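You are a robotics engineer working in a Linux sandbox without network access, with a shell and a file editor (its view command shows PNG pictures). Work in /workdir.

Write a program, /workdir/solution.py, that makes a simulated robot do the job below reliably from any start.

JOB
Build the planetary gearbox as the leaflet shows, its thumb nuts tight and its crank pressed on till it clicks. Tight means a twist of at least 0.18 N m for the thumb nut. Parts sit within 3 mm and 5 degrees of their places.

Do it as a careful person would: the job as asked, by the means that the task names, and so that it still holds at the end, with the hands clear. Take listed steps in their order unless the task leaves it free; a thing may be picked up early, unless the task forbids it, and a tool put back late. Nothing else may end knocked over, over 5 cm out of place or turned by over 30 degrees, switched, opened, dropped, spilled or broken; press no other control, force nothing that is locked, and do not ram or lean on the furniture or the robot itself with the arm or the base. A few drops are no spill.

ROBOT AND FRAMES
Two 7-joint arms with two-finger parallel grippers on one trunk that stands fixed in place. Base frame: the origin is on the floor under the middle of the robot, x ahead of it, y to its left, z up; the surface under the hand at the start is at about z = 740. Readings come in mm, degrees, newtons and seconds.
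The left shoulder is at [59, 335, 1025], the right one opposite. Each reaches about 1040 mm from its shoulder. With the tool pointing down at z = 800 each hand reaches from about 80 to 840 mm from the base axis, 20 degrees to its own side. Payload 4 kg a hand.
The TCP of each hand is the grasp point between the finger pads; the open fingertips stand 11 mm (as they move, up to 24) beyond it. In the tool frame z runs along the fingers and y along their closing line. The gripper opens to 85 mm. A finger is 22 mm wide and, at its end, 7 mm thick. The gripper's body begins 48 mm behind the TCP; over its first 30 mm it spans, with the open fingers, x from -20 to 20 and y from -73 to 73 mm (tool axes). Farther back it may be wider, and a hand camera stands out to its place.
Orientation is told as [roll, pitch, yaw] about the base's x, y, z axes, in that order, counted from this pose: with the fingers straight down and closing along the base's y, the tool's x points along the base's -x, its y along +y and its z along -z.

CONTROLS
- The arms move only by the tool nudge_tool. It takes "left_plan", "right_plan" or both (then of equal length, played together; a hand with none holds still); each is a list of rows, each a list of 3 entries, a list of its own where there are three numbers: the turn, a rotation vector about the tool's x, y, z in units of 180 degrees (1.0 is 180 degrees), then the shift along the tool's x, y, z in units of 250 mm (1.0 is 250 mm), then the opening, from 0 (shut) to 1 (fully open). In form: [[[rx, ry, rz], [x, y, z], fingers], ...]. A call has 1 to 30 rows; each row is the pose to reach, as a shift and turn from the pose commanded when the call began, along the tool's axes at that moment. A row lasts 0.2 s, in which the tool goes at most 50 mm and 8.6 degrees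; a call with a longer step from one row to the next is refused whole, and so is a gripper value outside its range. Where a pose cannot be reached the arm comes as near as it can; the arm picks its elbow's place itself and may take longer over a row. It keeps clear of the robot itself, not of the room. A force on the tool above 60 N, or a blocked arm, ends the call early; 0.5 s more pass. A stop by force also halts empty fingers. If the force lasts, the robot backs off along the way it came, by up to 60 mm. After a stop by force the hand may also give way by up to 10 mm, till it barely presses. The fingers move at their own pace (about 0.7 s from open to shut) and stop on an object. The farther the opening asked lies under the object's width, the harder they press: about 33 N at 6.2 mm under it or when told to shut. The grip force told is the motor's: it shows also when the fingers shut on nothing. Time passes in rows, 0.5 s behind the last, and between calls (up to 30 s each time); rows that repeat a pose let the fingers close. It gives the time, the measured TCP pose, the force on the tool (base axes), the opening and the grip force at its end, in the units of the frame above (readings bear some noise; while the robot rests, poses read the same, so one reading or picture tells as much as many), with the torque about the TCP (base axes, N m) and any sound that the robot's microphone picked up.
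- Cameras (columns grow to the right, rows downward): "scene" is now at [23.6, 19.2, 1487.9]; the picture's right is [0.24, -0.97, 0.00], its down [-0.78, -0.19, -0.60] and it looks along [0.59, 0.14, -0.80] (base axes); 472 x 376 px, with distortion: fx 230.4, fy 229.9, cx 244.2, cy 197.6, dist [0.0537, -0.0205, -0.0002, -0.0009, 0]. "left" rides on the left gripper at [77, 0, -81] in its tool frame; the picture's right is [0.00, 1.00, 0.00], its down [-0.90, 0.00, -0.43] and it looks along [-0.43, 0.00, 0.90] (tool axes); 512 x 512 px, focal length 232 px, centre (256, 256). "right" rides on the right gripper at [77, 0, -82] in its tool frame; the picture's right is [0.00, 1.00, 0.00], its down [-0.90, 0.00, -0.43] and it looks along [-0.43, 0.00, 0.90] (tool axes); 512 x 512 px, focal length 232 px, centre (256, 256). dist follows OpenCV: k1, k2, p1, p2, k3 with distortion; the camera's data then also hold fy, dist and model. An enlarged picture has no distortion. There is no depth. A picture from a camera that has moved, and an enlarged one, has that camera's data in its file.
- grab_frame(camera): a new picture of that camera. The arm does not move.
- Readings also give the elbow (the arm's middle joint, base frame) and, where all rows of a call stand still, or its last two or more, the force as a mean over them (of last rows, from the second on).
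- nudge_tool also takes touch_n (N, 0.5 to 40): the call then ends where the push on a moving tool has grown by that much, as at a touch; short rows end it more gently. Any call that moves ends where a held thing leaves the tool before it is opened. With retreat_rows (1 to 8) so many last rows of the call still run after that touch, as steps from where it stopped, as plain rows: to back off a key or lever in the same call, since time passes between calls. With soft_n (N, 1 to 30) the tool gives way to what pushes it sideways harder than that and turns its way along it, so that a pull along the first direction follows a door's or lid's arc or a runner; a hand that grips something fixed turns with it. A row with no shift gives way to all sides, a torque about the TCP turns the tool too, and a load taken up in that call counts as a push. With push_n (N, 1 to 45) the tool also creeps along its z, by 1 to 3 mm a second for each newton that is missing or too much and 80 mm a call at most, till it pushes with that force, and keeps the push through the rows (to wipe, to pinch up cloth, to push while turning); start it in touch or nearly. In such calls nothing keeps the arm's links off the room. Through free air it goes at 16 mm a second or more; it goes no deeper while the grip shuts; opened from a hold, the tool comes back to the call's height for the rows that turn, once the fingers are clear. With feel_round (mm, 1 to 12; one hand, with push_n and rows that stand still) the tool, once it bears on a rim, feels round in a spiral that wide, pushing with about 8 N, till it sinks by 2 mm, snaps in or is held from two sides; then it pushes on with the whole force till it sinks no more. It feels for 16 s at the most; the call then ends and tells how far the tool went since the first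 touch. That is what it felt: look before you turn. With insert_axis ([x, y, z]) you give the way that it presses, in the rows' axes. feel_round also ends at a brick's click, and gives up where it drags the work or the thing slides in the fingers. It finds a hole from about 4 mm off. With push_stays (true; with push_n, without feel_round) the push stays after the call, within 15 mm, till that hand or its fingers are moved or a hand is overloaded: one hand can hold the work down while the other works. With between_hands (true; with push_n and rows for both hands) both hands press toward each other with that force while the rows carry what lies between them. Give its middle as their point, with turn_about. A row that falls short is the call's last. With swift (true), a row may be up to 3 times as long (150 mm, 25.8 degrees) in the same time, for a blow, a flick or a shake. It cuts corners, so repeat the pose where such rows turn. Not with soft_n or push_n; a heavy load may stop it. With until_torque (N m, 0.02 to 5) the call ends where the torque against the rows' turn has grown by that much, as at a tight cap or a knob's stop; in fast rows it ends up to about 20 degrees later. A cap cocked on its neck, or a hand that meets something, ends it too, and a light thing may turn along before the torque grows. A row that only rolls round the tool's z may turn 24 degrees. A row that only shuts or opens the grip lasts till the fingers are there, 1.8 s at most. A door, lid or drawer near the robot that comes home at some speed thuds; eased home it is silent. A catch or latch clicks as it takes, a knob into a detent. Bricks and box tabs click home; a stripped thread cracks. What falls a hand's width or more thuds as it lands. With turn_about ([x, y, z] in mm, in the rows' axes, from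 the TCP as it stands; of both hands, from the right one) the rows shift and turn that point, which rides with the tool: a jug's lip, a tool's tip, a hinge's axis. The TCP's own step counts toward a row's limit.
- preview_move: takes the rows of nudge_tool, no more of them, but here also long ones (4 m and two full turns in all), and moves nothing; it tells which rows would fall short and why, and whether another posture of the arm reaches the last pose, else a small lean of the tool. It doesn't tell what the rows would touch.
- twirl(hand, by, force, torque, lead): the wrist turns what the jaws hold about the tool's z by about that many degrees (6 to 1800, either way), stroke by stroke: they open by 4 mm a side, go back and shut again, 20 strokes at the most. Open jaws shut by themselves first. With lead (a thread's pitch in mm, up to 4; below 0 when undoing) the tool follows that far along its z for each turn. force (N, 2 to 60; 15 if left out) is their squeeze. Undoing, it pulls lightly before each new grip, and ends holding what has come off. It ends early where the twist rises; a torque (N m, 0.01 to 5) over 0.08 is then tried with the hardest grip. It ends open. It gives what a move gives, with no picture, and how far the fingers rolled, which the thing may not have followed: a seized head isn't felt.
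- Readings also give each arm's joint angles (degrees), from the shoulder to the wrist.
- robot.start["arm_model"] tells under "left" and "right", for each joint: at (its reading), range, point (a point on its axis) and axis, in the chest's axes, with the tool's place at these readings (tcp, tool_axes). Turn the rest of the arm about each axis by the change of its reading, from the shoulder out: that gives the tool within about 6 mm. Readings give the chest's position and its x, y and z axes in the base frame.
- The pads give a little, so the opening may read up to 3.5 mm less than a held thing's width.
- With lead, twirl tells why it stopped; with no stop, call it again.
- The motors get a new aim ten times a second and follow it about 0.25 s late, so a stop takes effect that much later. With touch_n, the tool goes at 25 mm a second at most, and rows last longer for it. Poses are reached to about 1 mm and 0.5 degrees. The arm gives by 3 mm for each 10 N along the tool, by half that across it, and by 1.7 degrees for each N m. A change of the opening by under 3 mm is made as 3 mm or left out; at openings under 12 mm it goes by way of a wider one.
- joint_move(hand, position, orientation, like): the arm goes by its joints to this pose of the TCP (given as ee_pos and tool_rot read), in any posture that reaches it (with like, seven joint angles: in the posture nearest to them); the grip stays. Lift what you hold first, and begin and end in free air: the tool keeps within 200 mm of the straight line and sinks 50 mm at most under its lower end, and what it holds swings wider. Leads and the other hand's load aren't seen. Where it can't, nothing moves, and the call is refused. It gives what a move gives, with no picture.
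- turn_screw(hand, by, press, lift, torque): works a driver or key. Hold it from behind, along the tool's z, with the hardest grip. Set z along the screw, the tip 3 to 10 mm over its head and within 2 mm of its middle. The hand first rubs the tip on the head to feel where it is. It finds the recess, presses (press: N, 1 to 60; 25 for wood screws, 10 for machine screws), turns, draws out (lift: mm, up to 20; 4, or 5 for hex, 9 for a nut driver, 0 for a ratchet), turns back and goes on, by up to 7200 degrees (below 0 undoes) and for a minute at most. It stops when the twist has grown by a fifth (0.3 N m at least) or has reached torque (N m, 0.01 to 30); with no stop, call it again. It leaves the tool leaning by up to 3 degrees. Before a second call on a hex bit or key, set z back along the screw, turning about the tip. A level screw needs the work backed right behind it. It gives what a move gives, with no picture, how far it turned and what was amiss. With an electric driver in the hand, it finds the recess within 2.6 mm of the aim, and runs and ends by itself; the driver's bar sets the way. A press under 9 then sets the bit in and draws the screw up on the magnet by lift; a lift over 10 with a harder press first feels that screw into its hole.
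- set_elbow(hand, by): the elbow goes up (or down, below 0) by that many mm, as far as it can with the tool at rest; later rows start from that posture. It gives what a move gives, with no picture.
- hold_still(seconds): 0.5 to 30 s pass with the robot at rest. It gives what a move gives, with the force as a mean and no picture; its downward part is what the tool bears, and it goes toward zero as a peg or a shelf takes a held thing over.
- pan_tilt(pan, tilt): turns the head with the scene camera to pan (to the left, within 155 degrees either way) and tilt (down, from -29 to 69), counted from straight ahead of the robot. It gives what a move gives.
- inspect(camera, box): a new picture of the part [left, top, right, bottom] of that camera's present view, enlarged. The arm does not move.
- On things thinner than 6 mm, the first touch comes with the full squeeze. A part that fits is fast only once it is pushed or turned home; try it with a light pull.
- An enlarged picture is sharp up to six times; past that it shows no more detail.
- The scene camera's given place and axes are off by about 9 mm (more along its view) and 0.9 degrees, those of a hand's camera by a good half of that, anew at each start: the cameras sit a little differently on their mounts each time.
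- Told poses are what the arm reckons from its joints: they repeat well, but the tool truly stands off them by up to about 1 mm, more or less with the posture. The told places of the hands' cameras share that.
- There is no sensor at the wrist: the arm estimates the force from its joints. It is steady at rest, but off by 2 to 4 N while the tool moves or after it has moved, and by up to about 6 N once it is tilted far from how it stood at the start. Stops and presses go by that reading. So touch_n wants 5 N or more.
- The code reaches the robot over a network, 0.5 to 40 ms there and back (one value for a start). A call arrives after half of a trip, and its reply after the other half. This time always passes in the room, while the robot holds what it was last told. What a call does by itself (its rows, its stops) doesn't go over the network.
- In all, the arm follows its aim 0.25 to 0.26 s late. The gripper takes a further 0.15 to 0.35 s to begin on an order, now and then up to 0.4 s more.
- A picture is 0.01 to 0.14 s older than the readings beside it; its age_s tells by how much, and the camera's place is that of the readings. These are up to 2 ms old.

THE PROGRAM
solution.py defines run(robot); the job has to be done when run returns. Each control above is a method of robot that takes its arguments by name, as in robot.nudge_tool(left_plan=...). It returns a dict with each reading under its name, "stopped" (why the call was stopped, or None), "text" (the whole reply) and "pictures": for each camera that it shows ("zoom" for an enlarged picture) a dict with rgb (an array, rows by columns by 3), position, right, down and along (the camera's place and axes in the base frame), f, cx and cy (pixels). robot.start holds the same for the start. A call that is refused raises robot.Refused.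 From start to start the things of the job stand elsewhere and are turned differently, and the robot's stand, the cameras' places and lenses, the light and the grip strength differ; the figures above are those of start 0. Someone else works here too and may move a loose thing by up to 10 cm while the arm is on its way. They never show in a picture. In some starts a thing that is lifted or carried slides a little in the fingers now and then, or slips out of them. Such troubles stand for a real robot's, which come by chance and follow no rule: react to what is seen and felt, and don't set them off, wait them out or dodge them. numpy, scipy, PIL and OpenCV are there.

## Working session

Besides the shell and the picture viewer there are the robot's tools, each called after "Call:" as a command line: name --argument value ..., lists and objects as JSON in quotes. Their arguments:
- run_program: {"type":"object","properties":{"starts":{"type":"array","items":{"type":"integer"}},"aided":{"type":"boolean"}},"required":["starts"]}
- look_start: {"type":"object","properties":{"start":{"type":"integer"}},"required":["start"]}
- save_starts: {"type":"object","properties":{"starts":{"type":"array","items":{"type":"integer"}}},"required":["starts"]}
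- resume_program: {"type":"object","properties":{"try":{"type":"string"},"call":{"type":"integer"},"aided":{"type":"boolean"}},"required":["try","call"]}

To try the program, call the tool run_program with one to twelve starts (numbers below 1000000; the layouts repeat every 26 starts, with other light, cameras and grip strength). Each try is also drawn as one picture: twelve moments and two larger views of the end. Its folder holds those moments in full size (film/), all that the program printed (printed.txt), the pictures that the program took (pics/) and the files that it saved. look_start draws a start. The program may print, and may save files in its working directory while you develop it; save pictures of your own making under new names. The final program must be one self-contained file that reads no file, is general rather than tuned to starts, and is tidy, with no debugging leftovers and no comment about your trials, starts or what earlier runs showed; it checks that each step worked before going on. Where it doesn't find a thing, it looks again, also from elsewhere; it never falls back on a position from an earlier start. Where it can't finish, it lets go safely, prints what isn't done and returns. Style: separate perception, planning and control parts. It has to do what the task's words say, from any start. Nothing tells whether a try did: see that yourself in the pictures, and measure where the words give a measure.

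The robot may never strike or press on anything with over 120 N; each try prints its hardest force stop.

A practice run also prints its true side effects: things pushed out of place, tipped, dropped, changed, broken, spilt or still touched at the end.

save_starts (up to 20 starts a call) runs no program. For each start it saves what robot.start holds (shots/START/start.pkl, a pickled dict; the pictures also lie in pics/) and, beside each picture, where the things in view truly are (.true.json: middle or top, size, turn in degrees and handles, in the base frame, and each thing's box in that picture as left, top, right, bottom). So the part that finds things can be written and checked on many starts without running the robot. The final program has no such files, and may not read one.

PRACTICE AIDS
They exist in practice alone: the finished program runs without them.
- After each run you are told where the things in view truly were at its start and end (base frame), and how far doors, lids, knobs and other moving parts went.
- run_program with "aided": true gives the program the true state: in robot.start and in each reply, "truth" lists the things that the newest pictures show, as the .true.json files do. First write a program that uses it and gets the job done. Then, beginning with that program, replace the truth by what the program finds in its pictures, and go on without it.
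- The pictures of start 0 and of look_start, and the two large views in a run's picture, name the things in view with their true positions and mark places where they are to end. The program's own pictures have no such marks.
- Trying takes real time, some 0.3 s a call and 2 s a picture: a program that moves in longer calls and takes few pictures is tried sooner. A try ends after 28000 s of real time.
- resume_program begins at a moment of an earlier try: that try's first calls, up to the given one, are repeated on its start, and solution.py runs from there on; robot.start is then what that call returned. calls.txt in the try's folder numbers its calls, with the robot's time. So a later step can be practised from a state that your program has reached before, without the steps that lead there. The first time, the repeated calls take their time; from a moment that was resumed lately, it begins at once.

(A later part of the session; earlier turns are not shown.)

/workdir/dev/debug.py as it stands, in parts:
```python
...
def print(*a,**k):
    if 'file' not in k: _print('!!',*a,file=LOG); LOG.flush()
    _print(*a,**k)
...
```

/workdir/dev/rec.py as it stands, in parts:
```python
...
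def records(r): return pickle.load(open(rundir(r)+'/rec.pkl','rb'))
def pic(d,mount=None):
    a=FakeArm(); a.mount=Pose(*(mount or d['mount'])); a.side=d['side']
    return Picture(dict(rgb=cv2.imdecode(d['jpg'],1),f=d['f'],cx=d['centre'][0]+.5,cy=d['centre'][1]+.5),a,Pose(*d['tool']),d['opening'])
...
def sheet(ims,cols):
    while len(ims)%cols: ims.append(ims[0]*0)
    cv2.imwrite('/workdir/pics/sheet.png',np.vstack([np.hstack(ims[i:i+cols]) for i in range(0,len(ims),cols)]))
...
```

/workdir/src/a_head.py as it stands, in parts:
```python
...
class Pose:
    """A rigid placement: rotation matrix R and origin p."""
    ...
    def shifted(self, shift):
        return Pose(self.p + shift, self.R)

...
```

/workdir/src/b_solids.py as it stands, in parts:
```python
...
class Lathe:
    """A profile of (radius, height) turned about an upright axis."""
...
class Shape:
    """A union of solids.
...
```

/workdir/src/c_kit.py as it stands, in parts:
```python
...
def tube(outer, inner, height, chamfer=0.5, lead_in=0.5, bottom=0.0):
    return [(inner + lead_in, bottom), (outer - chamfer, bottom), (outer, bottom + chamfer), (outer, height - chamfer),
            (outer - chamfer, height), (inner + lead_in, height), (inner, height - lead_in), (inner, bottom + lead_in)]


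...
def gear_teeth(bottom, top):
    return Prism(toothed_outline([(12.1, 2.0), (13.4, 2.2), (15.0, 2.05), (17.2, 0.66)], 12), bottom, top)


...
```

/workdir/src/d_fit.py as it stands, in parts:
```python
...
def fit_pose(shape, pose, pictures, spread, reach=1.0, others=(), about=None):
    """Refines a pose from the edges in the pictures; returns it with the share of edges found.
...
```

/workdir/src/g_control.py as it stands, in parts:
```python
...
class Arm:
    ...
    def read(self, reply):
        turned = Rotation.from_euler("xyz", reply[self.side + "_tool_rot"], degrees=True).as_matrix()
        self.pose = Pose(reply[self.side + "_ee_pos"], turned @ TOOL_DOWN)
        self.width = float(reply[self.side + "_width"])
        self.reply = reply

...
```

```bash
cd /workdir && cat src/d_fit.py
```

```text
# ======================================================================================
# Perception: pictures, and fitting a shape's edges to them
# ======================================================================================

class Picture:
    """A hand camera's picture, with the pose and the opening that the hand had."""

    def __init__(self, data, arm, tool, opening):
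        self.rgb = np.ascontiguousarray(data["rgb"])
        self.f, self.centre = data["f"], np.array([data["cx"], data["cy"]]) - 0.5
        self.arm, self.tool, self.opening = arm, tool, opening
        self.size = np.array(self.rgb.shape[1::-1])
        self._smooth = {}

    @property
    def camera(self):
        return self.tool @ self.arm.mount

    def project(self, points):
        local = self.camera.local(points)
        return self.centre + self.f * local[..., :2] / np.maximum(local[..., 2:], 1e-3)

    def on_level(self, pixels, z):
        """Where the rays through these pixels meet the height z."""
        flat = (np.asarray(pixels, float) - self.centre) / self.f
        rays = np.concatenate([flat, np.ones_like(flat[..., :1])], axis=-1) @ self.camera.R.T
        return self.camera.p + rays * (z - self.camera.p[2]) / np.minimum(rays[..., 2:], -1e-3)

    def shows(self, pixels, border=0):
        return ((pixels >= border) & (pixels <= self.size - 1 - border)).all(-1)

    def pixel_size(self, point):
        return float(self.camera.local(point)[2]) / self.f

    def colours(self, pixels, blur=1.0):
        """Colours at an array of pixels of two axes."""
        if blur not in self._smooth:
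            self._smooth[blur] = cv2.GaussianBlur(self.rgb.astype(np.float32), (0, 0), blur)
        pixels = pixels.astype(np.float32)
        return cv2.remap(self._smooth[blur], pixels[..., 0], pixels[..., 1], cv2.INTER_LINEAR,
                         borderMode=cv2.BORDER_REPLICATE)

    def contrast(self, pixels, normals, blur):
        """How strongly the colour changes across the given lines, from 0 to 1."""
        ahead = self.colours(pixels + normals * blur, blur)
        behind = self.colours(pixels - normals * blur, blur)
        step = np.linalg.norm(ahead - behind, axis=-1) / np.sqrt((ahead + behind).mean(-1) + 40)
        return step ** 2 / (step ** 2 + 0.8 ** 2)


class Trace:
    """The edges of a shape that one picture should show, and the edges found near them."""

    def __init__(self, shape, pose, picture, others=()):
        self.picture, self.clarity = picture, shape.clarity
        eye = picture.camera.p
        points, directions = shape.edges_seen_from(pose.local(eye))
        keep = picture.shows(picture.project(pose.apply(points)), 3)
        rays = points - pose.local(eye)
        keep &= np.abs((rays * directions).sum(1)) < 0.97 * np.linalg.norm(rays, axis=1)
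        for other, at in (*others, *finger_solids(picture.tool, picture.opening)):
            keep[keep] = ~other.hides(at.local(pose.apply(points[keep])), at.local(eye),
                                      0.6 if other is FINGER else -0.09)
        self.points, self.directions = points[keep], directions[keep]
        self.aim(pose)

    def aim(self, pose):
        world = pose.apply(self.points)
        self.pixels = self.picture.project(world)
        along = self.picture.project(world + 0.05 * self.directions @ pose.R.T) - self.pixels
        self.normals = along[:, ::-1] * [1, -1] / np.linalg.norm(along, axis=1, keepdims=True)

    def scan(self, pose, reach):
        """Finds the edges within reach (mm) across each sample."""
        self.aim(pose)
        self.pixel = self.picture.pixel_size(pose.apply(self.points.mean(0)))
        count = int(reach / self.pixel) + 3
        offsets = np.arange(-count, count + 1.0)
        colours = self.picture.colours(self.pixels[:, None] + self.normals[:, None] * offsets[:, None])
        step = np.linalg.norm(colours[:, 2:] - colours[:, :-2], axis=2) / np.sqrt(2 * colours[:, 1:-1].mean(2) + 40)
        before, here, after = step[:, :-2], step[:, 1:-1], step[:, 2:]
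        peak = (here > before) & (here >= after)
        self.offsets = offsets[2:-2] + np.where(peak, 0.5 * (before - after) / np.minimum(before - 2 * here + after, -1e-6), 0)
        self.strengths = peak * here ** 3 / (here ** 3 + 0.6 ** 3)

    def residuals(self, pose, width):
        """For each sample: the way (mm) to its edge, the edge's weight, and the direction that closes the way."""
        camera = self.picture.camera
        world = pose.apply(self.points)
        moved = ((self.picture.project(world) - self.pixels) * self.normals).sum(1)
        gaps = self.offsets - moved[:, None]
        weights = self.strengths * np.exp(-0.5 * (gaps / max(width / self.pixel, 0.7)) ** 2)
        total = weights.sum(1)
        local = camera.local(world)
        pull = np.c_[self.normals, -(self.normals * local[:, :2]).sum(1) / local[:, 2]] @ camera.R.T
        gap = (weights * gaps).sum(1) / np.maximum(total, 1e-9) * local[:, 2] / self.picture.f
        return gap, total / (total + 0.2), pull

    def support(self, pose):
        """The share of the samples that lie on an edge."""
        return float(np.mean(self.residuals(pose, 0.1)[1])) / self.clarity if len(self.points) else 0.0

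    @staticmethod
    def evidence(shape, pose, picture, others=()):
        """How much a picture speaks for a pose: edges that are found count for it, and missing ones against it."""
        trace = Trace(shape, pose, picture, others)
        if len(trace.points) <= 10:
            return 0.0
        trace.scan(pose, 0.6)
        return len(trace.points) * (trace.support(pose) - 0.45)


def narrowing(reach):
    """Matching widths (mm) from coarse to fine."""
    return np.geomspace(reach / 2, 0.08, 22)


def fit_pose(shape, pose, pictures, spread, reach=1.0, others=(), about=None):
    """Refines a pose from the edges in the pictures; returns it with the share of edges found.

    spread tells how far it may be off along x, y, z (mm) and about them (degrees); 0 holds it.
    """
    spread = np.r_[spread[:3], np.radians(spread[3:])]
    free = spread > 0
    pivot = shape.middle if about is None else about
    total = np.zeros(6)
    for search in (reach, min(reach, 0.4)):
        traces = [trace for trace in (Trace(shape, pose, p, others) for p in pictures) if len(trace.points) > 10]
        if not traces:
            return pose, 0.0
        for trace in traces:
            trace.scan(pose, search * 1.5)
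        for width in narrowing(search):
            centre = pose.apply(pivot)
            normal, right = np.diag(spread[free] ** -2), -total[free] / spread[free] ** 2
            for trace in traces:
                gap, weight, pull = trace.residuals(pose, width)
                rows = np.c_[pull, np.cross(pose.apply(trace.points) - centre, pull)][:, free]
                weight = weight / 0.4 ** 2
                normal += rows.T @ (rows * weight[:, None])
                right += rows.T @ (gap * weight)
            step = np.zeros(6)
            step[free] = np.linalg.solve(normal, right)
            total += step
            pose = pose.turned(Rotation.from_rotvec(step[3:]).as_matrix(), centre).shifted(step[:3])
    return pose, float(np.mean([trace.support(pose) for trace in traces]))


def search_pose(shape, pose, picture, shifts, turns=(0.0,), others=(), axis=UP, about=None):
    """The best of a grid of poses: each of the shifts with each of the turns about the axis."""
    shifts = np.asarray(shifts, float)
    pixel = picture.pixel_size(pose.apply(shape.middle))
    steps = np.linalg.norm(shifts[1:] - shifts[0], axis=1)
    blur = max(1.0, round(0.4 * steps.min() / pixel)) if len(steps) else 1.5
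    best, traced_at = (-1.0, pose), math.inf
    for angle in turns:
        turned = pose.turned(turn(axis, angle), about)
        if abs(angle - traced_at) > 7:
            trace, traced_at = Trace(shape, turned, picture, others), angle
        if len(trace.points) < 10:
            continue
        trace.aim(turned)
        some = slice(None, None, max(1, len(trace.points) // 350))
        pixels = picture.project(turned.apply(trace.points[some])[None] + shifts[:, None])
        scores = picture.contrast(pixels, trace.normals[some], blur).mean(1)
        if scores.max() > best[0]:
            best = (float(scores.max()), turned.shifted(shifts[scores.argmax()]))
    return best[1], best[0]


def shift_grid(reach, step, first=(1, 0, 0), second=(0, 1, 0)):
    line = np.arange(-round(reach / step), round(reach / step) + 1) * step
    return np.array([a * np.asarray(first) + b * np.asarray(second) for a in line for b in line])
```

```bash
cd /workdir && grep -n -A14 'STEP planet gear 1 call 389' runs/034_start26/log.txt | cut -c1-220; echo; grep -n -A30 'STEP crank call 815' runs/034_start31/log.txt | cut -c1-260 | tail -12;  grep -n -A22 'STEP crank call 869' runs/034_start31/log.txt | cut -c1-260; echo;  grep -n -A24 'STEP crank call 734' runs/034_start33/log.txt | cut -c1-330
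```

```text
215:STEP planet gear 1 call 389 clock 855.4 cpu 306
216-  take left planet gear [635.74 122.9  770.74] yaw 55.7 lean 179.3 tilt 38 wrist [644.  74. -54.]
217-   fit #106 planet gear [636.06 124.76 770.74] yaw 55.9 lean 179.3 sup 0.35 d [-0.87 -1.74  0.  ] [0.  0.  0.2]
218-!! planet gear 1: the planet gear is not where it was
219-  bench: bearing 666,-118 l0 r0.61; bridge 700,396 l0 r0.90; crank 789,-76 l90 r0.94; gearbox 596,183 l0 r1.00; planet gear 655,-61 l0 r0.79; planet gear 616,-236 l0 r0.80; ring gear 555,427 l0 r0.86; spacer 431,160 
220-   fit #108 group [588.33 184.41 740.24] yaw -95.2 lean 0.2 sup 0.76 d [-0.21 -0.22  0.24] [-0.2  0.   0.3]
221-   fit #108 group [588.33 184.41 740.24] yaw -95.0 lean 0.2 sup 0.75 d [0. 0. 0.] [0.  0.  0.2]
222-   onpin #109 planet gear sup 0.12 d [-0.01  0.02 -0.78] [ 0.1 -0.1  8.6]
223-   fit #110 group [588.44 184.31 739.82] yaw -95.4 lean 0.2 sup 0.78 d [ 0.09 -0.23 -0.42] [ 0.2  0.  -0.2]
224-   fit #110 group [588.44 184.31 739.82] yaw -95.5 lean 0.2 sup 0.74 d [0. 0. 0.] [-0.  -0.  -0.1]
225-   onpin #111 planet gear sup 0.11 d [ 0.01  0.   -0.86] [ 0.1 -0.1  6. ]
226-   fit #112 group [588.89 185.11 739.  ] yaw -95.4 lean 0.3 sup 0.77 d [ 0.41  0.91 -0.82] [ 0.3  0.1 -0. ]
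227-   fit #112 group [588.89 185.11 739.  ] yaw -95.5 lean 0.3 sup 0.74 d [0. 0. 0.] [-0.  -0.  -0.1]
228-   onpin #113 planet gear sup 0.13 d [ 0.01 -0.01 -1.17] [0.2 0.3 6.9]
229-   fit #114 group [587.92 184.08 739.73] yaw -95.4 lean 0.4 sup 0.84 d [-0.21 -0.05  0.73] [-0.1  0.4  0. ]

507-   fit #208 crank [473.28 -80.9  740.  ] yaw -0.0 lean 0.0 sup 0.69 d [-0.13  0.6   0.  ] [0. 0. 0.]
508-     fingers 0 -> 20.1 at [473.3 -80.9 767.3] force [0.3, 1.9, 1.1]
509-     stop stopped in row 1 (left hand): the held thing left the tool [475.  -77.5 853.2] [0.4, 2.5, 0.0] w 0.0 {}
510-!! crank: the crank slipped out of the fingers
511-  bench: crank 575,-96 l0 r0.62; gearbox 579,95 l0 r1.00; spacer 567,-384 l0 r0.43
512-STEP crank call 869 clock 2403.5 cpu 573
513-   fit #210 group [572.02  94.63 741.15] yaw -86.4 lean 0.5 sup 0.76 d [ 0.83 -0.31  1.56] [-0.3 -0.4  0. ]
514-   fit #210 group [572.02  94.63 741.15] yaw -86.4 lean 0.5 sup 0.74 d [0. 0. 0.] [ 0.  0. -0.]
515-   fit #211 group [571.61  94.86 763.84] yaw -85.7 lean 0.0 sup 0.73 d [-0.12  0.05 -0.01] [ 0.   0.  -0.2]
516-  take left crank [590.99 -97.32 740.  ] yaw 173.7 lean 0.0 tilt 0 wrist [684.  69.  32.]
517-     SHORT [-16.39 155.02   9.  ] 14 rows 5 J [175.3, -74.6, 90.4, 72.8, 74.9, 94.0, -47.9] elbow [463.8, 351.2, 1143.0] wrist [696.  79.  32.] {'left hand out of reach, approached as far as the arm can': 'row 2 (row 2: joint 1 at its end (1 is at the shou
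518-   fit #212 crank [595.86 -99.16 740.  ] yaw 172.3 lean 0.0 sup 0.28 d [0.17 0.12 0.  ] [0.  0.  1.3]
512:STEP crank call 869 clock 2403.5 cpu 573
513-   fit #210 group [572.02  94.63 741.15] yaw -86.4 lean 0.5 sup 0.76 d [ 0.83 -0.31  1.56] [-0.3 -0.4  0. ]
514-   fit #210 group [572.02  94.63 741.15] yaw -86.4 lean 0.5 sup 0.74 d [0. 0. 0.] [ 0.  0. -0.]
515-   fit #211 group [571.61  94.86 763.84] yaw -85.7 lean 0.0 sup 0.73 d [-0.12  0.05 -0.01] [ 0.   0.  -0.2]
516-  take left crank [590.99 -97.32 740.  ] yaw 173.7 lean 0.0 tilt 0 wrist [684.  69.  32.]
517-     SHORT [-16.39 155.02   9.  ] 14 rows 5 J [175.3, -74.6, 90.4, 72.8, 74.9, 94.0, -47.9] elbow [463.8, 351.2, 1143.0] wrist [696.  79.  32.] {'left hand out of reach, approached as far as the arm can': 'row 2 (row 2: joint 1 at its end (1 is at the shou
518-   fit #212 crank [595.86 -99.16 740.  ] yaw 172.3 lean 0.0 sup 0.28 d [0.17 0.12 0.  ] [0.  0.  1.3]
519-!! crank: the crank is not where it was
520-  bench: crank 580,-96 l0 r0.71; gearbox 580,95 l0 r1.00; spacer 567,-384 l0 r0.43
521-STEP crank call 892 clock 2456.2 cpu 581
522-   fit #214 group [571.48  94.72 739.6 ] yaw -86.4 lean 0.4 sup 0.80 d [-0.26 -0.09 -1.55] [-0.3 -0.3  0. ]
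523-   fit #214 group [571.48  94.72 739.6 ] yaw -86.3 lean 0.4 sup 0.79 d [0. 0. 0.] [0. 0. 0.]
524-   fit #215 group [571.18  94.97 762.3 ] yaw -85.7 lean 0.0 sup 0.74 d [-0.09  0.06 -0.01] [ 0.  0. -0.]
525-  take left crank [596.59 -97.96 740.  ] yaw 172.6 lean 0.0 tilt 0 wrist [688.  70.  31.]
526-   fit #216 crank [595.69 -98.95 740.  ] yaw 172.3 lean 0.0 sup 0.28 d [-0.89  0.21  0.  ] [ 0.   0.  -0.4]
527-!! crank: the crank is not where it was
528-  bench: crank 580,-96 l0 r0.70; gearbox 579,95 l0 r1.00; spacer 567,-384 l0 r0.43
529-STEP crank call 909 clock 2491.4 cpu 589
530-   fit #218 group [571.43  94.7  739.79] yaw -86.4 lean 0.4 sup 0.76 d [ 0.15 -0.21  0.19] [-0.3 -0.3 -0.1]
531-   fit #218 group [571.43  94.7  739.79] yaw -86.4 lean 0.4 sup 0.74 d [0. 0. 0.] [0. 0. 0.]
532-   fit #219 group [571.11  95.01 762.5 ] yaw -85.7 lean 0.0 sup 0.73 d [-0.12  0.1   0.  ] [0. 0. 0.]
533-  take left crank [596.44 -97.96 740.  ] yaw 172.6 lean 0.0 tilt 0 wrist [688.  70.  31.]
534-   fit #220 crank [596.74 -99.03 740.  ] yaw 172.4 lean 0.0 sup 0.31 d [0.3  0.13 0.  ] [ 0.   0.  -0.2]

459:STEP crank call 734 clock 2150.7 cpu 544
460-   fit #187 group [426.89 203.14 739.99] yaw -166.6 lean 0.3 sup 0.74 d [ 0.17 -0.25  0.59] [-0.2 -0.2 -0.3]
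461-   fit #187 group [426.89 203.14 739.99] yaw -166.5 lean 0.3 sup 0.67 d [0. 0. 0.] [0.  0.  0.1]
462-   fit #188 group [426.5  203.25 762.65] yaw -152.1 lean 0.0 sup 0.79 d [ 0.07 -0.01 -0.04] [0. 0. 1.]
463-  take right crank [ 629.11 -377.71  749.9 ] yaw 25.6 lean 90.0 tilt 0 wrist [616.  56. -55.]
464-   fit #189 crank [ 629.84 -377.77  749.9 ] yaw 25.5 lean 90.0 sup 0.63 d [-0.48 -0.06  0.  ] [ 0.  -0.  -0.1]
465-     fingers 0 -> 13.7 at [ 673.8 -380.2  766. ] force [-1.0, 0.0, -0.7]
466-  set down [394.28  23.46 749.9 ] yaw 85.6 lean 90.0 wrist [533.  44. -47.]
467-     SHORT [ 56.12 -97.16  -1.1 ] 13 rows 29 J [175.4, -72.3, 90.5, 91.3, 72.0, 89.4, -99.1] elbow [458.9, -350.1, 1158.9] wrist [548.  55. -47.] {'right hand out of reach, approached as far as the arm can': 'row 23 (row 23: joint 1 at its end (1 is at the shoulder); short by 7.0 mm and 1.0 degrees)', "right joints allow a t
468-     SHORT [-197.2  342.3   -0.1] 47 rows 24 J [175.3, -72.0, 90.6, 91.6, 72.3, 89.1, -99.3] elbow [458.0, -351.0, 1161.1] wrist [631.  67. -55.] {'right hand out of reach, approached as far as the arm can': 'row 1 (row 1: joint 1 at its end (1 is at the shoulder); short by 7.0 mm and 1.0 degrees)', "right joints allow a tur
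469-!! crank: the right arm refused: it found no way there; nothing moved
470-  set down [390.35  29.68 749.9 ] yaw -167.7 lean 90.0 wrist [474.  36.  55.]
471-     SHORT [122.51 -79.5  113.6 ] 116 rows 17 J [175.2, -55.5, 94.4, 83.2, 55.5, 89.8, -86.2] elbow [403.0, -346.9, 1268.0] wrist [490.  48.  55.] {'right hand out of reach, approached as far as the arm can': 'row 1 (row 1: joint 1 at its end (1 is at the shoulder); short by 7.0 mm and 4.0 degrees)', "right joints allow a tu
472-     miss [-4.1  2.5 -5.2] rows 2 {} force [0.1, 0.3, -0.6] t 2200.6
473-     SHORT [-4.1  2.5 -5.2] 5 rows 2 J [175.5, -55.9, 94.3, 82.5, 55.4, 90.4, -85.0] elbow [405.0, -344.9, 1266.2] wrist [567.  70. -47.] {'right hand out of reach, approached as far as the arm can': 'row 1 (row 1: joint 1 at its end (1 is at the shoulder); short by 4.0 mm and 2.0 degrees)', "right joints allow a turn about 
474-!! the right arm refused: it found no way there; nothing moved
475-  set down [391.11  31.34 749.9 ] yaw -163.1 lean 90.0 wrist [472.  35.  59.]
476-     SHORT [120.72 -75.5  115.7 ] 117 rows 17 J [175.5, -55.7, 93.7, 83.0, 55.8, 90.4, -82.8] elbow [403.9, -344.9, 1267.0] wrist [489.  48.  59.] {'right hand out of reach, approached as far as the arm can': 'row 1 (row 1: joint 1 at its end (1 is at the shoulder); short by 7.0 mm and 4.0 degrees)', "right joints allow a tu
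477-!! the right arm refused: it found no way there; nothing moved
478-  set down [391.12  31.38 749.9 ] yaw -163.0 lean 90.0 wrist [472.  35.  59.]
479-     SHORT [119.32 -75.66 114.6 ] 116 rows 17 J [175.2, -56.0, 93.4, 83.3, 55.7, 90.2, -81.5] elbow [405.2, -346.9, 1264.8] wrist [489.  48.  59.] {'right hand out of reach, approached as far as the arm can': 'row 1 (row 1: joint 1 at its end (1 is at the shoulder); short by 5.0 mm and 3.0 degrees)', "right joints allow a tu
480-     miss [-4.2  2.8 -4. ] rows 2 {} force [-0.8, -0.8, -1.6] t 2205.5
481-     SHORT [-4.2  2.8 -4. ] 5 rows 2 J [175.4, -56.1, 93.3, 83.1, 55.8, 90.4, -81.1] elbow [405.0, -345.9, 1265.0] wrist [567.  70. -43.] {'right hand out of reach, approached as far as the arm can': 'row 1 (row 1: joint 1 at its end (1 is at the shoulder); short by 5.0 mm and 2.0 degrees)', "right joints allow a turn about 
482-!! the right arm refused: it found no way there; nothing moved
483-     stop stopped in row 4 (right hand): touch [468.5 -33.7 766. ] [-1.0, -1.3, 2.0] w 13.7 {}
```

```bash
cd /workdir && cat src/e_spot.py
```

```text
# ======================================================================================
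# Perception: the table, the parts that lie on it, and what else stands there
# ======================================================================================

class Thing:
    """A part as it was last seen. Its rating tells how well it was seen."""

    def __init__(self, kind, pose, rating=1.0):
        self.kind, self.pose, self.rating = kind, pose, rating

    @property
    def solid(self):
        return self.kind.shape, self.pose

    @property
    def middle(self):
        return self.pose.apply(self.kind.shape.middle)

    @property
    def points(self):
        return self.pose.apply(self.kind.shape.points)


def disc(radius):
    return cv2.getStructuringElement(cv2.MORPH_ELLIPSE, (2 * radius + 1, 2 * radius + 1))


def grown(mask, radius):
    return cv2.dilate(mask.astype(np.uint8), disc(radius)) > 0


def opened(mask, radius):
    return cv2.morphologyEx(mask.astype(np.uint8), cv2.MORPH_OPEN, disc(radius)) > 0


def closed(mask, radius):
    return ~opened(~mask, radius)


def outline_of(picture, shape, pose):
    """The convex outline that a shape has in a picture."""
    return cv2.convexHull(np.clip(picture.project(pose.apply(shape.points)), -2000, 2000).astype(np.float32))


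def silhouette(picture, shape, pose):
    corners = np.rint(outline_of(picture, shape, pose)).astype(np.int32)
    return cv2.fillConvexPoly(np.zeros(picture.size[::-1], np.uint8), corners, 1) > 0


def finger_mask(picture):
    return np.any([silhouette(picture, *finger) for finger in finger_solids(picture.tool, picture.opening)], axis=0)


def centroid(outline):
    moments = cv2.moments(outline)
    return np.array([moments["m10"], moments["m01"]]) / max(moments["m00"], 1e-6)


def overlap(first, second):
    """The area that two convex outlines share, as a part of the area that they cover."""
    shared = cv2.intersectConvexConvex(first, second)[0]
    return max(shared, 0.0) / (cv2.contourArea(first) + cv2.contourArea(second) - shared)


def touching(mask, seeds):
    """The connected pieces of a mask that hold one of the seeds."""
    labels = cv2.connectedComponents(mask.astype(np.uint8))[1]
    return mask & np.isin(labels, labels[mask & seeds])


class Overview:
    """A picture from high above, split into the bare table and patches of the kit's colours."""

    HUES = {"red": (-25, 14), "orange": (14, 36), "yellow": (36, 75), "teal": (140, 195), "blue": (195, 260)}

    def __init__(self, picture):
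        self.picture = picture
        logs = cv2.GaussianBlur(np.log(picture.rgb + np.float32(10)), (0, 0), 1.4)
        slope = np.sqrt((cv2.Sobel(logs, -1, 1, 0) ** 2 + cv2.Sobel(logs, -1, 0, 1) ** 2).mean(2)) / 8
        flat = ~grown(slope > max(0.014, 3.2 * np.percentile(slope, 35)), 1)
        labels = cv2.connectedComponents(flat.astype(np.uint8), connectivity=4)[1]
        short_of_wall = picture.on_level(np.dstack(np.indices(flat.shape)[::-1]), TABLE_Z)[..., 0] < TABLE_FAR
        table = labels == np.bincount(labels[flat & short_of_wall], minlength=1).argmax()
        red, green, blue = np.moveaxis(logs - self.spread_out(logs, table), 2, 0)
        light = (red + green + blue) / 3
        across, up = red - (green + blue) / 2, (green - blue) * math.sqrt(0.75)
        self.tint, hue = np.hypot(across, up), np.degrees(np.arctan2(up, across))
        shade = (slope < 0.05) & (self.tint < 0.15) & (light < 0.06) & (light > -0.55)
        for _ in range(8):
            table |= grown(table, 1) & shade
        self.bare = closed(table, 2)
        coloured = ~self.bare & (self.tint > 0.33)
        self.masks = {name: coloured & ((hue - low) % 360 < high - low) for name, (low, high) in self.HUES.items()}
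        plain = ~self.bare & ~grown(opened(coloured, 1), 3)
        self.masks["white"] = opened(plain & (light > 0.13), 1)
        dark = plain & (light < -0.42)
        collars = touching(self.masks["yellow"], grown(opened(dark, 1), 5))
        black = opened(closed(dark | grown(collars, 3) & ~self.bare, 2), 3)
        handle = touching(black, grown(opened(self.masks["red"], 2), 7))
        self.masks["red"] = closed(self.masks["red"] | handle, 4)
        self.masks["black"] = black & ~handle
        islands = opened(~self.bare, 4)
        self.masks["steel"] = ~grown(~islands | touching(islands, opened(coloured, 1) | opened(black, 8)), 2)
        self.masks["grey"] = opened(~self.bare, 22)

    @staticmethod
    def spread_out(values, known):
        """A smooth field through the values that are known."""
        known = known.astype(np.float32)
        small = [cv2.resize(a, None, fx=1 / 8, fy=1 / 8, interpolation=cv2.INTER_AREA) for a in (values * known[..., None], known)]
        total, weight = [cv2.GaussianBlur(a, (0, 0), 3) + 0.01 * cv2.GaussianBlur(a, (0, 0), 15) for a in small]
        return cv2.resize(total / (weight[..., None] + 1e-9), known.shape[::-1])

    def patches(self, colour):
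        """Hulls of the patches of a colour that lie whole in the picture, with table round them."""
        mask = closed(self.masks[colour], 2) if colour in self.HUES else self.masks[colour]
        for outline in cv2.findContours(mask.astype(np.uint8), cv2.RETR_EXTERNAL, cv2.CHAIN_APPROX_NONE)[0]:
            if cv2.contourArea(outline) > 50 and self.picture.shows(outline, 2).all():
                hull = cv2.convexHull(outline.astype(np.float32))
                rim, along = sample_polygon(hull[:, 0], 3)
                columns, rows = np.clip(rim + 11 * along[:, ::-1] * [1, -1], 0, self.picture.size - 1).astype(int).T
                if self.bare[rows, columns].mean() > 0.45:
                    yield hull

    def rules_out(self, thing):
        """Whether the picture shows bare table where a thing should be."""
        pixels = self.picture.project(thing.points)
        columns, rows = np.rint(np.clip(pixels, 0, self.picture.size - 1)).astype(int).T
        return (self.picture.shows(pixels) & self.bare[rows, columns]).mean() > 0.85

    def parts(self, kinds):
        found = []
        for colour in self.masks:
            for patch in self.patches(colour):
                guesses = [self.explain(patch, kind) for kind in kinds if colour in kind.colours]
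                found += sorted(filter(None, guesses), key=lambda thing: -thing.rating)[:1]
        return found

    def likely_poses(self, patch, kind, tumble):
        """The few poses, in one way of lying, whose outlines are most like the patch."""
        picture, ranked = self.picture, []
        middle = picture.on_level(centroid(patch), TABLE_Z + kind.shape.middle[2])
        for yaw in np.arange(0, 360 if tumble % 180 else kind.period if kind.outline_turns else 1, 7.5):
            pose = kind.resting(kind.tumbled(tumble, yaw), middle)
            pose = pose.shifted(middle - picture.on_level(centroid(outline_of(picture, kind.shape, pose)), middle[2]))
            ranked.append((overlap(patch, outline_of(picture, kind.shape, pose)), yaw, pose))
        chosen = []
        for share, yaw, pose in sorted(ranked, key=lambda entry: -entry[0]):
            if share > 0.45 and all(abs(wrap(yaw - other, 360 if tumble else kind.period or 360)) > 70 for other, _ in chosen):
                chosen.append((yaw, pose))
        return [pose for _, pose in chosen[:4]]

    def explain(self, patch, kind):
        """The part of this kind that accounts for the patch, if there is one."""
        best = Thing(kind, None, 0.3)
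        for tumble in (0, *kind.tumbles):
            for pose in self.likely_poses(patch, kind, tumble):
                pose, support = settle(kind, pose, self.picture, reach=4 + kind.radius / 12, turns=8 if kind.outline_turns else 30)
                rating = support * math.sqrt(overlap(patch, outline_of(self.picture, kind.shape, pose)))
                if rating > best.rating + (0.05 if tumble else 0):
                    best = Thing(kind, pose, rating)
            if best.rating > 0.5 and kind is not CRANK:
                break
        return best if best.pose else None


def steps_within(span, step):
    return np.linspace(-span, span, 2 * math.ceil(span / step) + 1)


def settle(kind, pose, picture, reach, turns=0.0, others=()):
    """Finds a part that rests within reach (mm) and within so many degrees of a pose; also gives the share of edges found."""
    level = abs(pose.R[2, 2]) > 0.94
    period = (kind.period or 0) if level else 360
    step = max(reach / 5, 0.5)
    turn_step = np.clip(math.degrees(1.5 * step / kind.shape.radius), 2, 10)
    pose, _ = search_pose(kind.shape, pose, picture, shift_grid(reach, step), steps_within(min(turns, period / 2), turn_step),
                          others, about=pose.apply(kind.shape.middle))
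    if not level and kind.period and not kind.outline_turns:
        pose, _ = search_pose(kind.shape, pose, picture, shift_grid(step, step / 2), steps_within(kind.period / 2, 4),
                              others, axis=pose.R[:, 2])
    return fit_pose(kind.shape, pose, [picture], (3, 3, 0, 0, 0, 5 if period else 0), max(1.5 * step, 1), others)


def turned_over(kind, pose, picture, others):
    """The part's pose if it is seen to lie end for end from the given one; else None."""
    axes = pose.R @ turn((1, 0, 0), 180)
    if 180 not in kind.tumbles or round(Pose(R=axes).lean) not in (0, *kind.tumbles):
        return None
    other, _ = settle(kind, kind.resting(axes, pose.apply(kind.shape.middle)), picture, 6, 16, others)
    return other if Trace.evidence(kind.shape, other, picture, others) > max(Trace.evidence(kind.shape, pose, picture, others), 0) else None


def with_hexagon_right(pose, picture, others=()):
    """The sun's pose, turned on by a tooth where its hexagon says so."""
    return max((pose, pose @ Pose.upright((0, 0, 0), 30)), key=lambda turned: Trace.evidence(SUN_HEXAGON, turned, picture, others))


def fit_held(kind, pose, picture, others=()):
    """Finds a part in the fingers, where it may have slid or swung between the pads; also gives the share of edges found."""
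    tool, spin = picture.tool, 3 if kind.period else 0
    kept = fit_pose(kind.shape, pose, [picture], (0.5, 0.5, 0.1, 0.2, 0.2, spin), 1.2, others)
    pinch = tool.apply([0, 0, fingertip(picture.opening) - 4])
    slid = pose
    for reach, step, swing, swing_step in ((9, 1.0, 24, 4), (1.5, 0.3, 3, 1)):
        shifts = shift_grid(reach, step, tool.R[:, 0], tool.R[:, 2])
        slid, _ = search_pose(kind.shape, slid, picture, shifts, steps_within(swing, swing_step), others, tool.R[:, 1], pinch)
    slid = fit_pose(kind.shape, slid, [picture], (1, 1, 1, 1.5, 1.5, spin), 1.0, others)
    sideways = abs((slid[0].apply(pose.local(pinch)) - pinch) @ tool.R[:, 0])
    return slid if slid[1] > kept[1] + 0.07 + 0.025 * sideways else kept


def fit_on_pin(kind, seat, travel, picture, others):
    """Finds a part on the pin through its seat, at any height up to the pin's tip; also gives the share of edges found."""
    turns = steps_within(min(kind.period or 0, 30) / 2, 2)
    heights = np.arange(-1.2, travel + 2, 0.3)[:, None] * UP
    anywhere, _ = search_pose(kind.shape, seat, picture, heights, turns, others)
    seated, _ = search_pose(kind.shape, seat, picture, heights[:9], turns, others)
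    spread = (0.1, 0.1, 0.3, 0.5, 0.5, 3 if kind.period else 0)
    anywhere, seated = (fit_pose(kind.shape, pose, [picture], spread, 0.8, others) for pose in (anywhere, seated))
    return anywhere if anywhere[1] > seated[1] + 0.05 else seated


def fit_carrier(shape, pose, picture, others):
    """How far the carrier, with what it bears, has turned from a pose."""
    def refined(start):
        return fit_pose(shape, start, [picture], (0, 0, 0, 0, 0, 5), 1.2, others, about=np.zeros(3))

    best, support = refined(pose)
    if support < 0.6:
        found, better = refined(search_pose(shape, pose, picture, [np.zeros(3)], steps_within(CARRIER.period / 2, 2), others)[0])
        best = found if better > support + 0.05 else best
    return wrap(best.yaw - pose.yaw)


def fit_hexagon(sun, picture):
    """How far the sun's hexagon has turned from a pose; also gives the share of edges found."""
    pose, _ = search_pose(SUN_HEXAGON, sun, picture, shift_grid(1.2, 0.3), steps_within(SUN.period / 2, 3))
    pose, support = fit_pose(SUN_HEXAGON, pose, [picture], (0.5, 0.5, 0.3, 0, 0, 3), 0.5)
    return wrap(pose.yaw - sun.yaw), support


class ObstacleMap:
    """How high things that are not of the kit may stand over each cell of the table.

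    Whatever lies on the way from a camera to a bit of bare table is free. The only tall things
    are leaflets on stands, whose fronts lean away from the robot.
    """

    CELL, CEILING, UNSEEN = 5.0, 350.0, 70.0
    FRONT_STEP, FRONT_SLOPE = 45.0, 2.2
    TABLE_EDGE = 300.0
    LOW, HIGH = np.array([150.0, -650.0]), np.array([1150.0, 800.0])

    def __init__(self):
        xs, ys = (np.arange(low, high + 1, self.CELL) for low, high in zip(self.LOW, self.HIGH))
        self.cells = np.stack(np.meshgrid(xs, ys, indexing="ij"), -1)
        self.free_from = np.full(self.cells.shape[:2], self.CEILING)
        self.seen = np.zeros(self.cells.shape[:2], bool)
        self._room = None

    def carve(self, overview, solids):
        """Takes in a picture; the given solids are accounted for elsewhere, and count as table."""
        picture, bare = overview.picture, overview.bare.copy()
        for shape, pose in solids:
            bare |= grown(silhouette(picture, shape, pose), 7)
        taken = opened(~bare, 3)
        fingers = grown(finger_mask(picture), 12)
        for height in np.arange(0, self.CEILING - 40, 10):
            pixels = picture.project(np.dstack([self.cells, np.full(self.cells.shape[:2], TABLE_Z + height)]))
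            columns, rows = np.moveaxis(np.rint(np.clip(pixels, 0, picture.size - 1)).astype(int), 2, 0)
            shown = picture.shows(pixels) & ~fingers[rows, columns]
            self.free_from = np.where(shown & ~taken[rows, columns], np.minimum(self.free_from, height), self.free_from)
            self.seen |= shown
        self._room = None

    def block(self, points):
        """Notes that something unknown was felt under these points."""
        self.free_from[self.index(points)] = self.FRONT_STEP
        self._room = None

    @property
    def heights(self):
        heights = np.where(self.seen, self.free_from, self.UNSEEN) * (self.cells[..., 0] > self.TABLE_EDGE)
        rows = np.arange(len(heights))[:, None]
        behind_front = rows - np.maximum.accumulate(np.where((heights == 0) | ~self.seen, rows, 0), axis=0)
        return np.minimum(heights, np.maximum(self.FRONT_STEP + self.FRONT_SLOPE * self.CELL * behind_front, ~self.seen * self.UNSEEN))

    def index(self, points):
        return tuple(np.clip(np.rint((points[:, :2] - self.LOW) / self.CELL).astype(int), 0, np.subtract(self.seen.shape, 1)).T)

    def room(self, points):
        """The distance from the nearest of the points to an obstacle."""
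        if self._room is None:
            filled = np.arange(0, self.CEILING, self.CELL) < self.heights[..., None]
            self._room = (ndimage.distance_transform_edt(~filled).astype(np.float32) - 0.5) * self.CELL
        places = (points - np.r_[self.LOW, TABLE_Z]).T / self.CELL
        return float(ndimage.map_coordinates(self._room, places, order=1, mode="nearest").min())

    def is_bare(self, points):
        """Whether the table was seen bare under all of the points."""
        return not self.free_from[self.index(points)].any()


def calibrate_mount(arm, sightings, height):
    """Where the camera truly sits on the hand, and the largest miss (mm) that this leaves.

    sightings pairs tool poses with where the camera saw one fixed point, which is at the given height.
    """
    told = arm.mount

    def mount_for(x):
        return told @ Pose(x[:3], Rotation.from_rotvec(x[3:6], degrees=True).as_matrix())

    def misses(x):
        for tool, seen in sightings:
            miss = (tool @ mount_for(x)).local([x[6], x[7], height]) - seen
            ray = seen / np.linalg.norm(seen)
            yield miss - 0.93 * ray * (miss @ ray)

    start = np.r_[np.zeros(6), np.mean([(tool @ told).apply(seen) for tool, seen in sightings], axis=0)[:2]]
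    best = optimize.least_squares(lambda x: np.r_[np.ravel(list(misses(x))) / 0.12, x[:3] / 5, x[3:6] / 0.8], start).x
    return mount_for(best), float(np.linalg.norm(list(misses(best)), axis=1).max())
```

```bash
cd /workdir && python3 dev/rec.py 034_start31 209,212 2 500 && cp pics/sheet.png /tmp/a.png && python3 dev/rec.py 034_start26 103,106 2 500 && python3 -c "
import cv2,numpy as np
cv2.imwrite('pics/sheet.png',np.vstack([cv2.imread('/tmp/a.png'),cv2.imread('pics/sheet.png')]))"
```

```text
(no output)
```

View /workdir/pics/sheet.png

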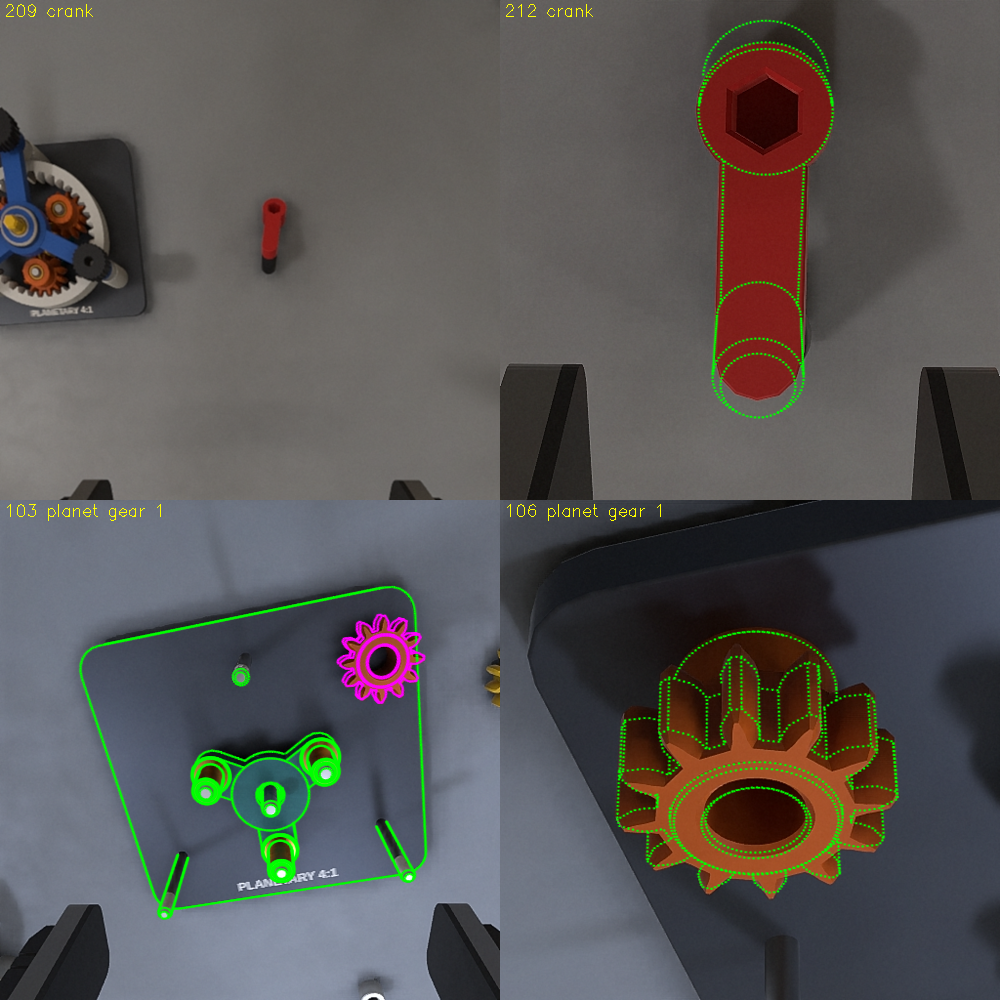

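```bash
cd /workdir && cat > /tmp/t1.py <<'E'
import sys; sys.argv=['x']; __name__='m'
exec(open('/workdir/dev/rec.py').read())
R=records('034_start26'); p=pic(R[106]); n,pp,M,s=R[106]['fits'][-1]; pose=Pose(pp,M)
for bottom in (2.3,1.5,1.0,0.5,0.0):
  for top in (10.1,9,8):
    sh=Shape([Lathe(tube(10.5, 6.15, 21.3)), gear_teeth(bottom, top)], 0.6)
    best=max((fit_pose(sh,pose.shifted(np.array(d)),[p],(3,3,3,2,2,5),1.5) for d in [(0,0,0),(0,0,1),(0,0,-1),(0,0,-2)]),key=lambda r:r[1])
    print(bottom,top,best[0].p,round(best[0].lean,1),round(best[1],2))
im=cv2.resize(p.rgb[60:460,60:460,::-1],(900,900),interpolation=cv2.INTER_CUBIC)
im=np.clip(im.astype(float)**0.8*3.6,0,255).astype(np.uint8)
cv2.imwrite('/workdir/pics/sheet.png',im)
E
python3 /tmp/t1.py
```

```text
2.3 10.1 [635.71 123.41 770.84] 177.9 0.48
2.3 9 [635.7  123.35 770.88] 177.7 0.45
2.3 8 [635.71 123.39 770.84] 177.8 0.44
1.5 10.1 [635.72 123.47 770.83] 178.1 0.5
1.5 9 [635.7  123.4  770.87] 177.9 0.47
1.5 8 [635.72 123.45 770.82] 177.9 0.45
1.0 10.1 [635.77 123.64 770.63] 178.2 0.5
1.0 9 [635.77 123.62 770.63] 178.1 0.48
1.0 8 [635.77 123.63 770.61] 178.1 0.47
0.5 10.1 [635.65 123.28 771.12] 178.1 0.53
0.5 9 [635.67 123.3  770.48] 176.1 0.5
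0.5 8 [635.7  123.41 770.94] 178.1 0.47
0.0 10.1 [635.69 123.34 770.25] 175.5 0.6
0.0 9 [635.68 123.28 770.27] 175.4 0.62
0.0 8 [635.66 123.25 770.22] 175.1 0.6
```

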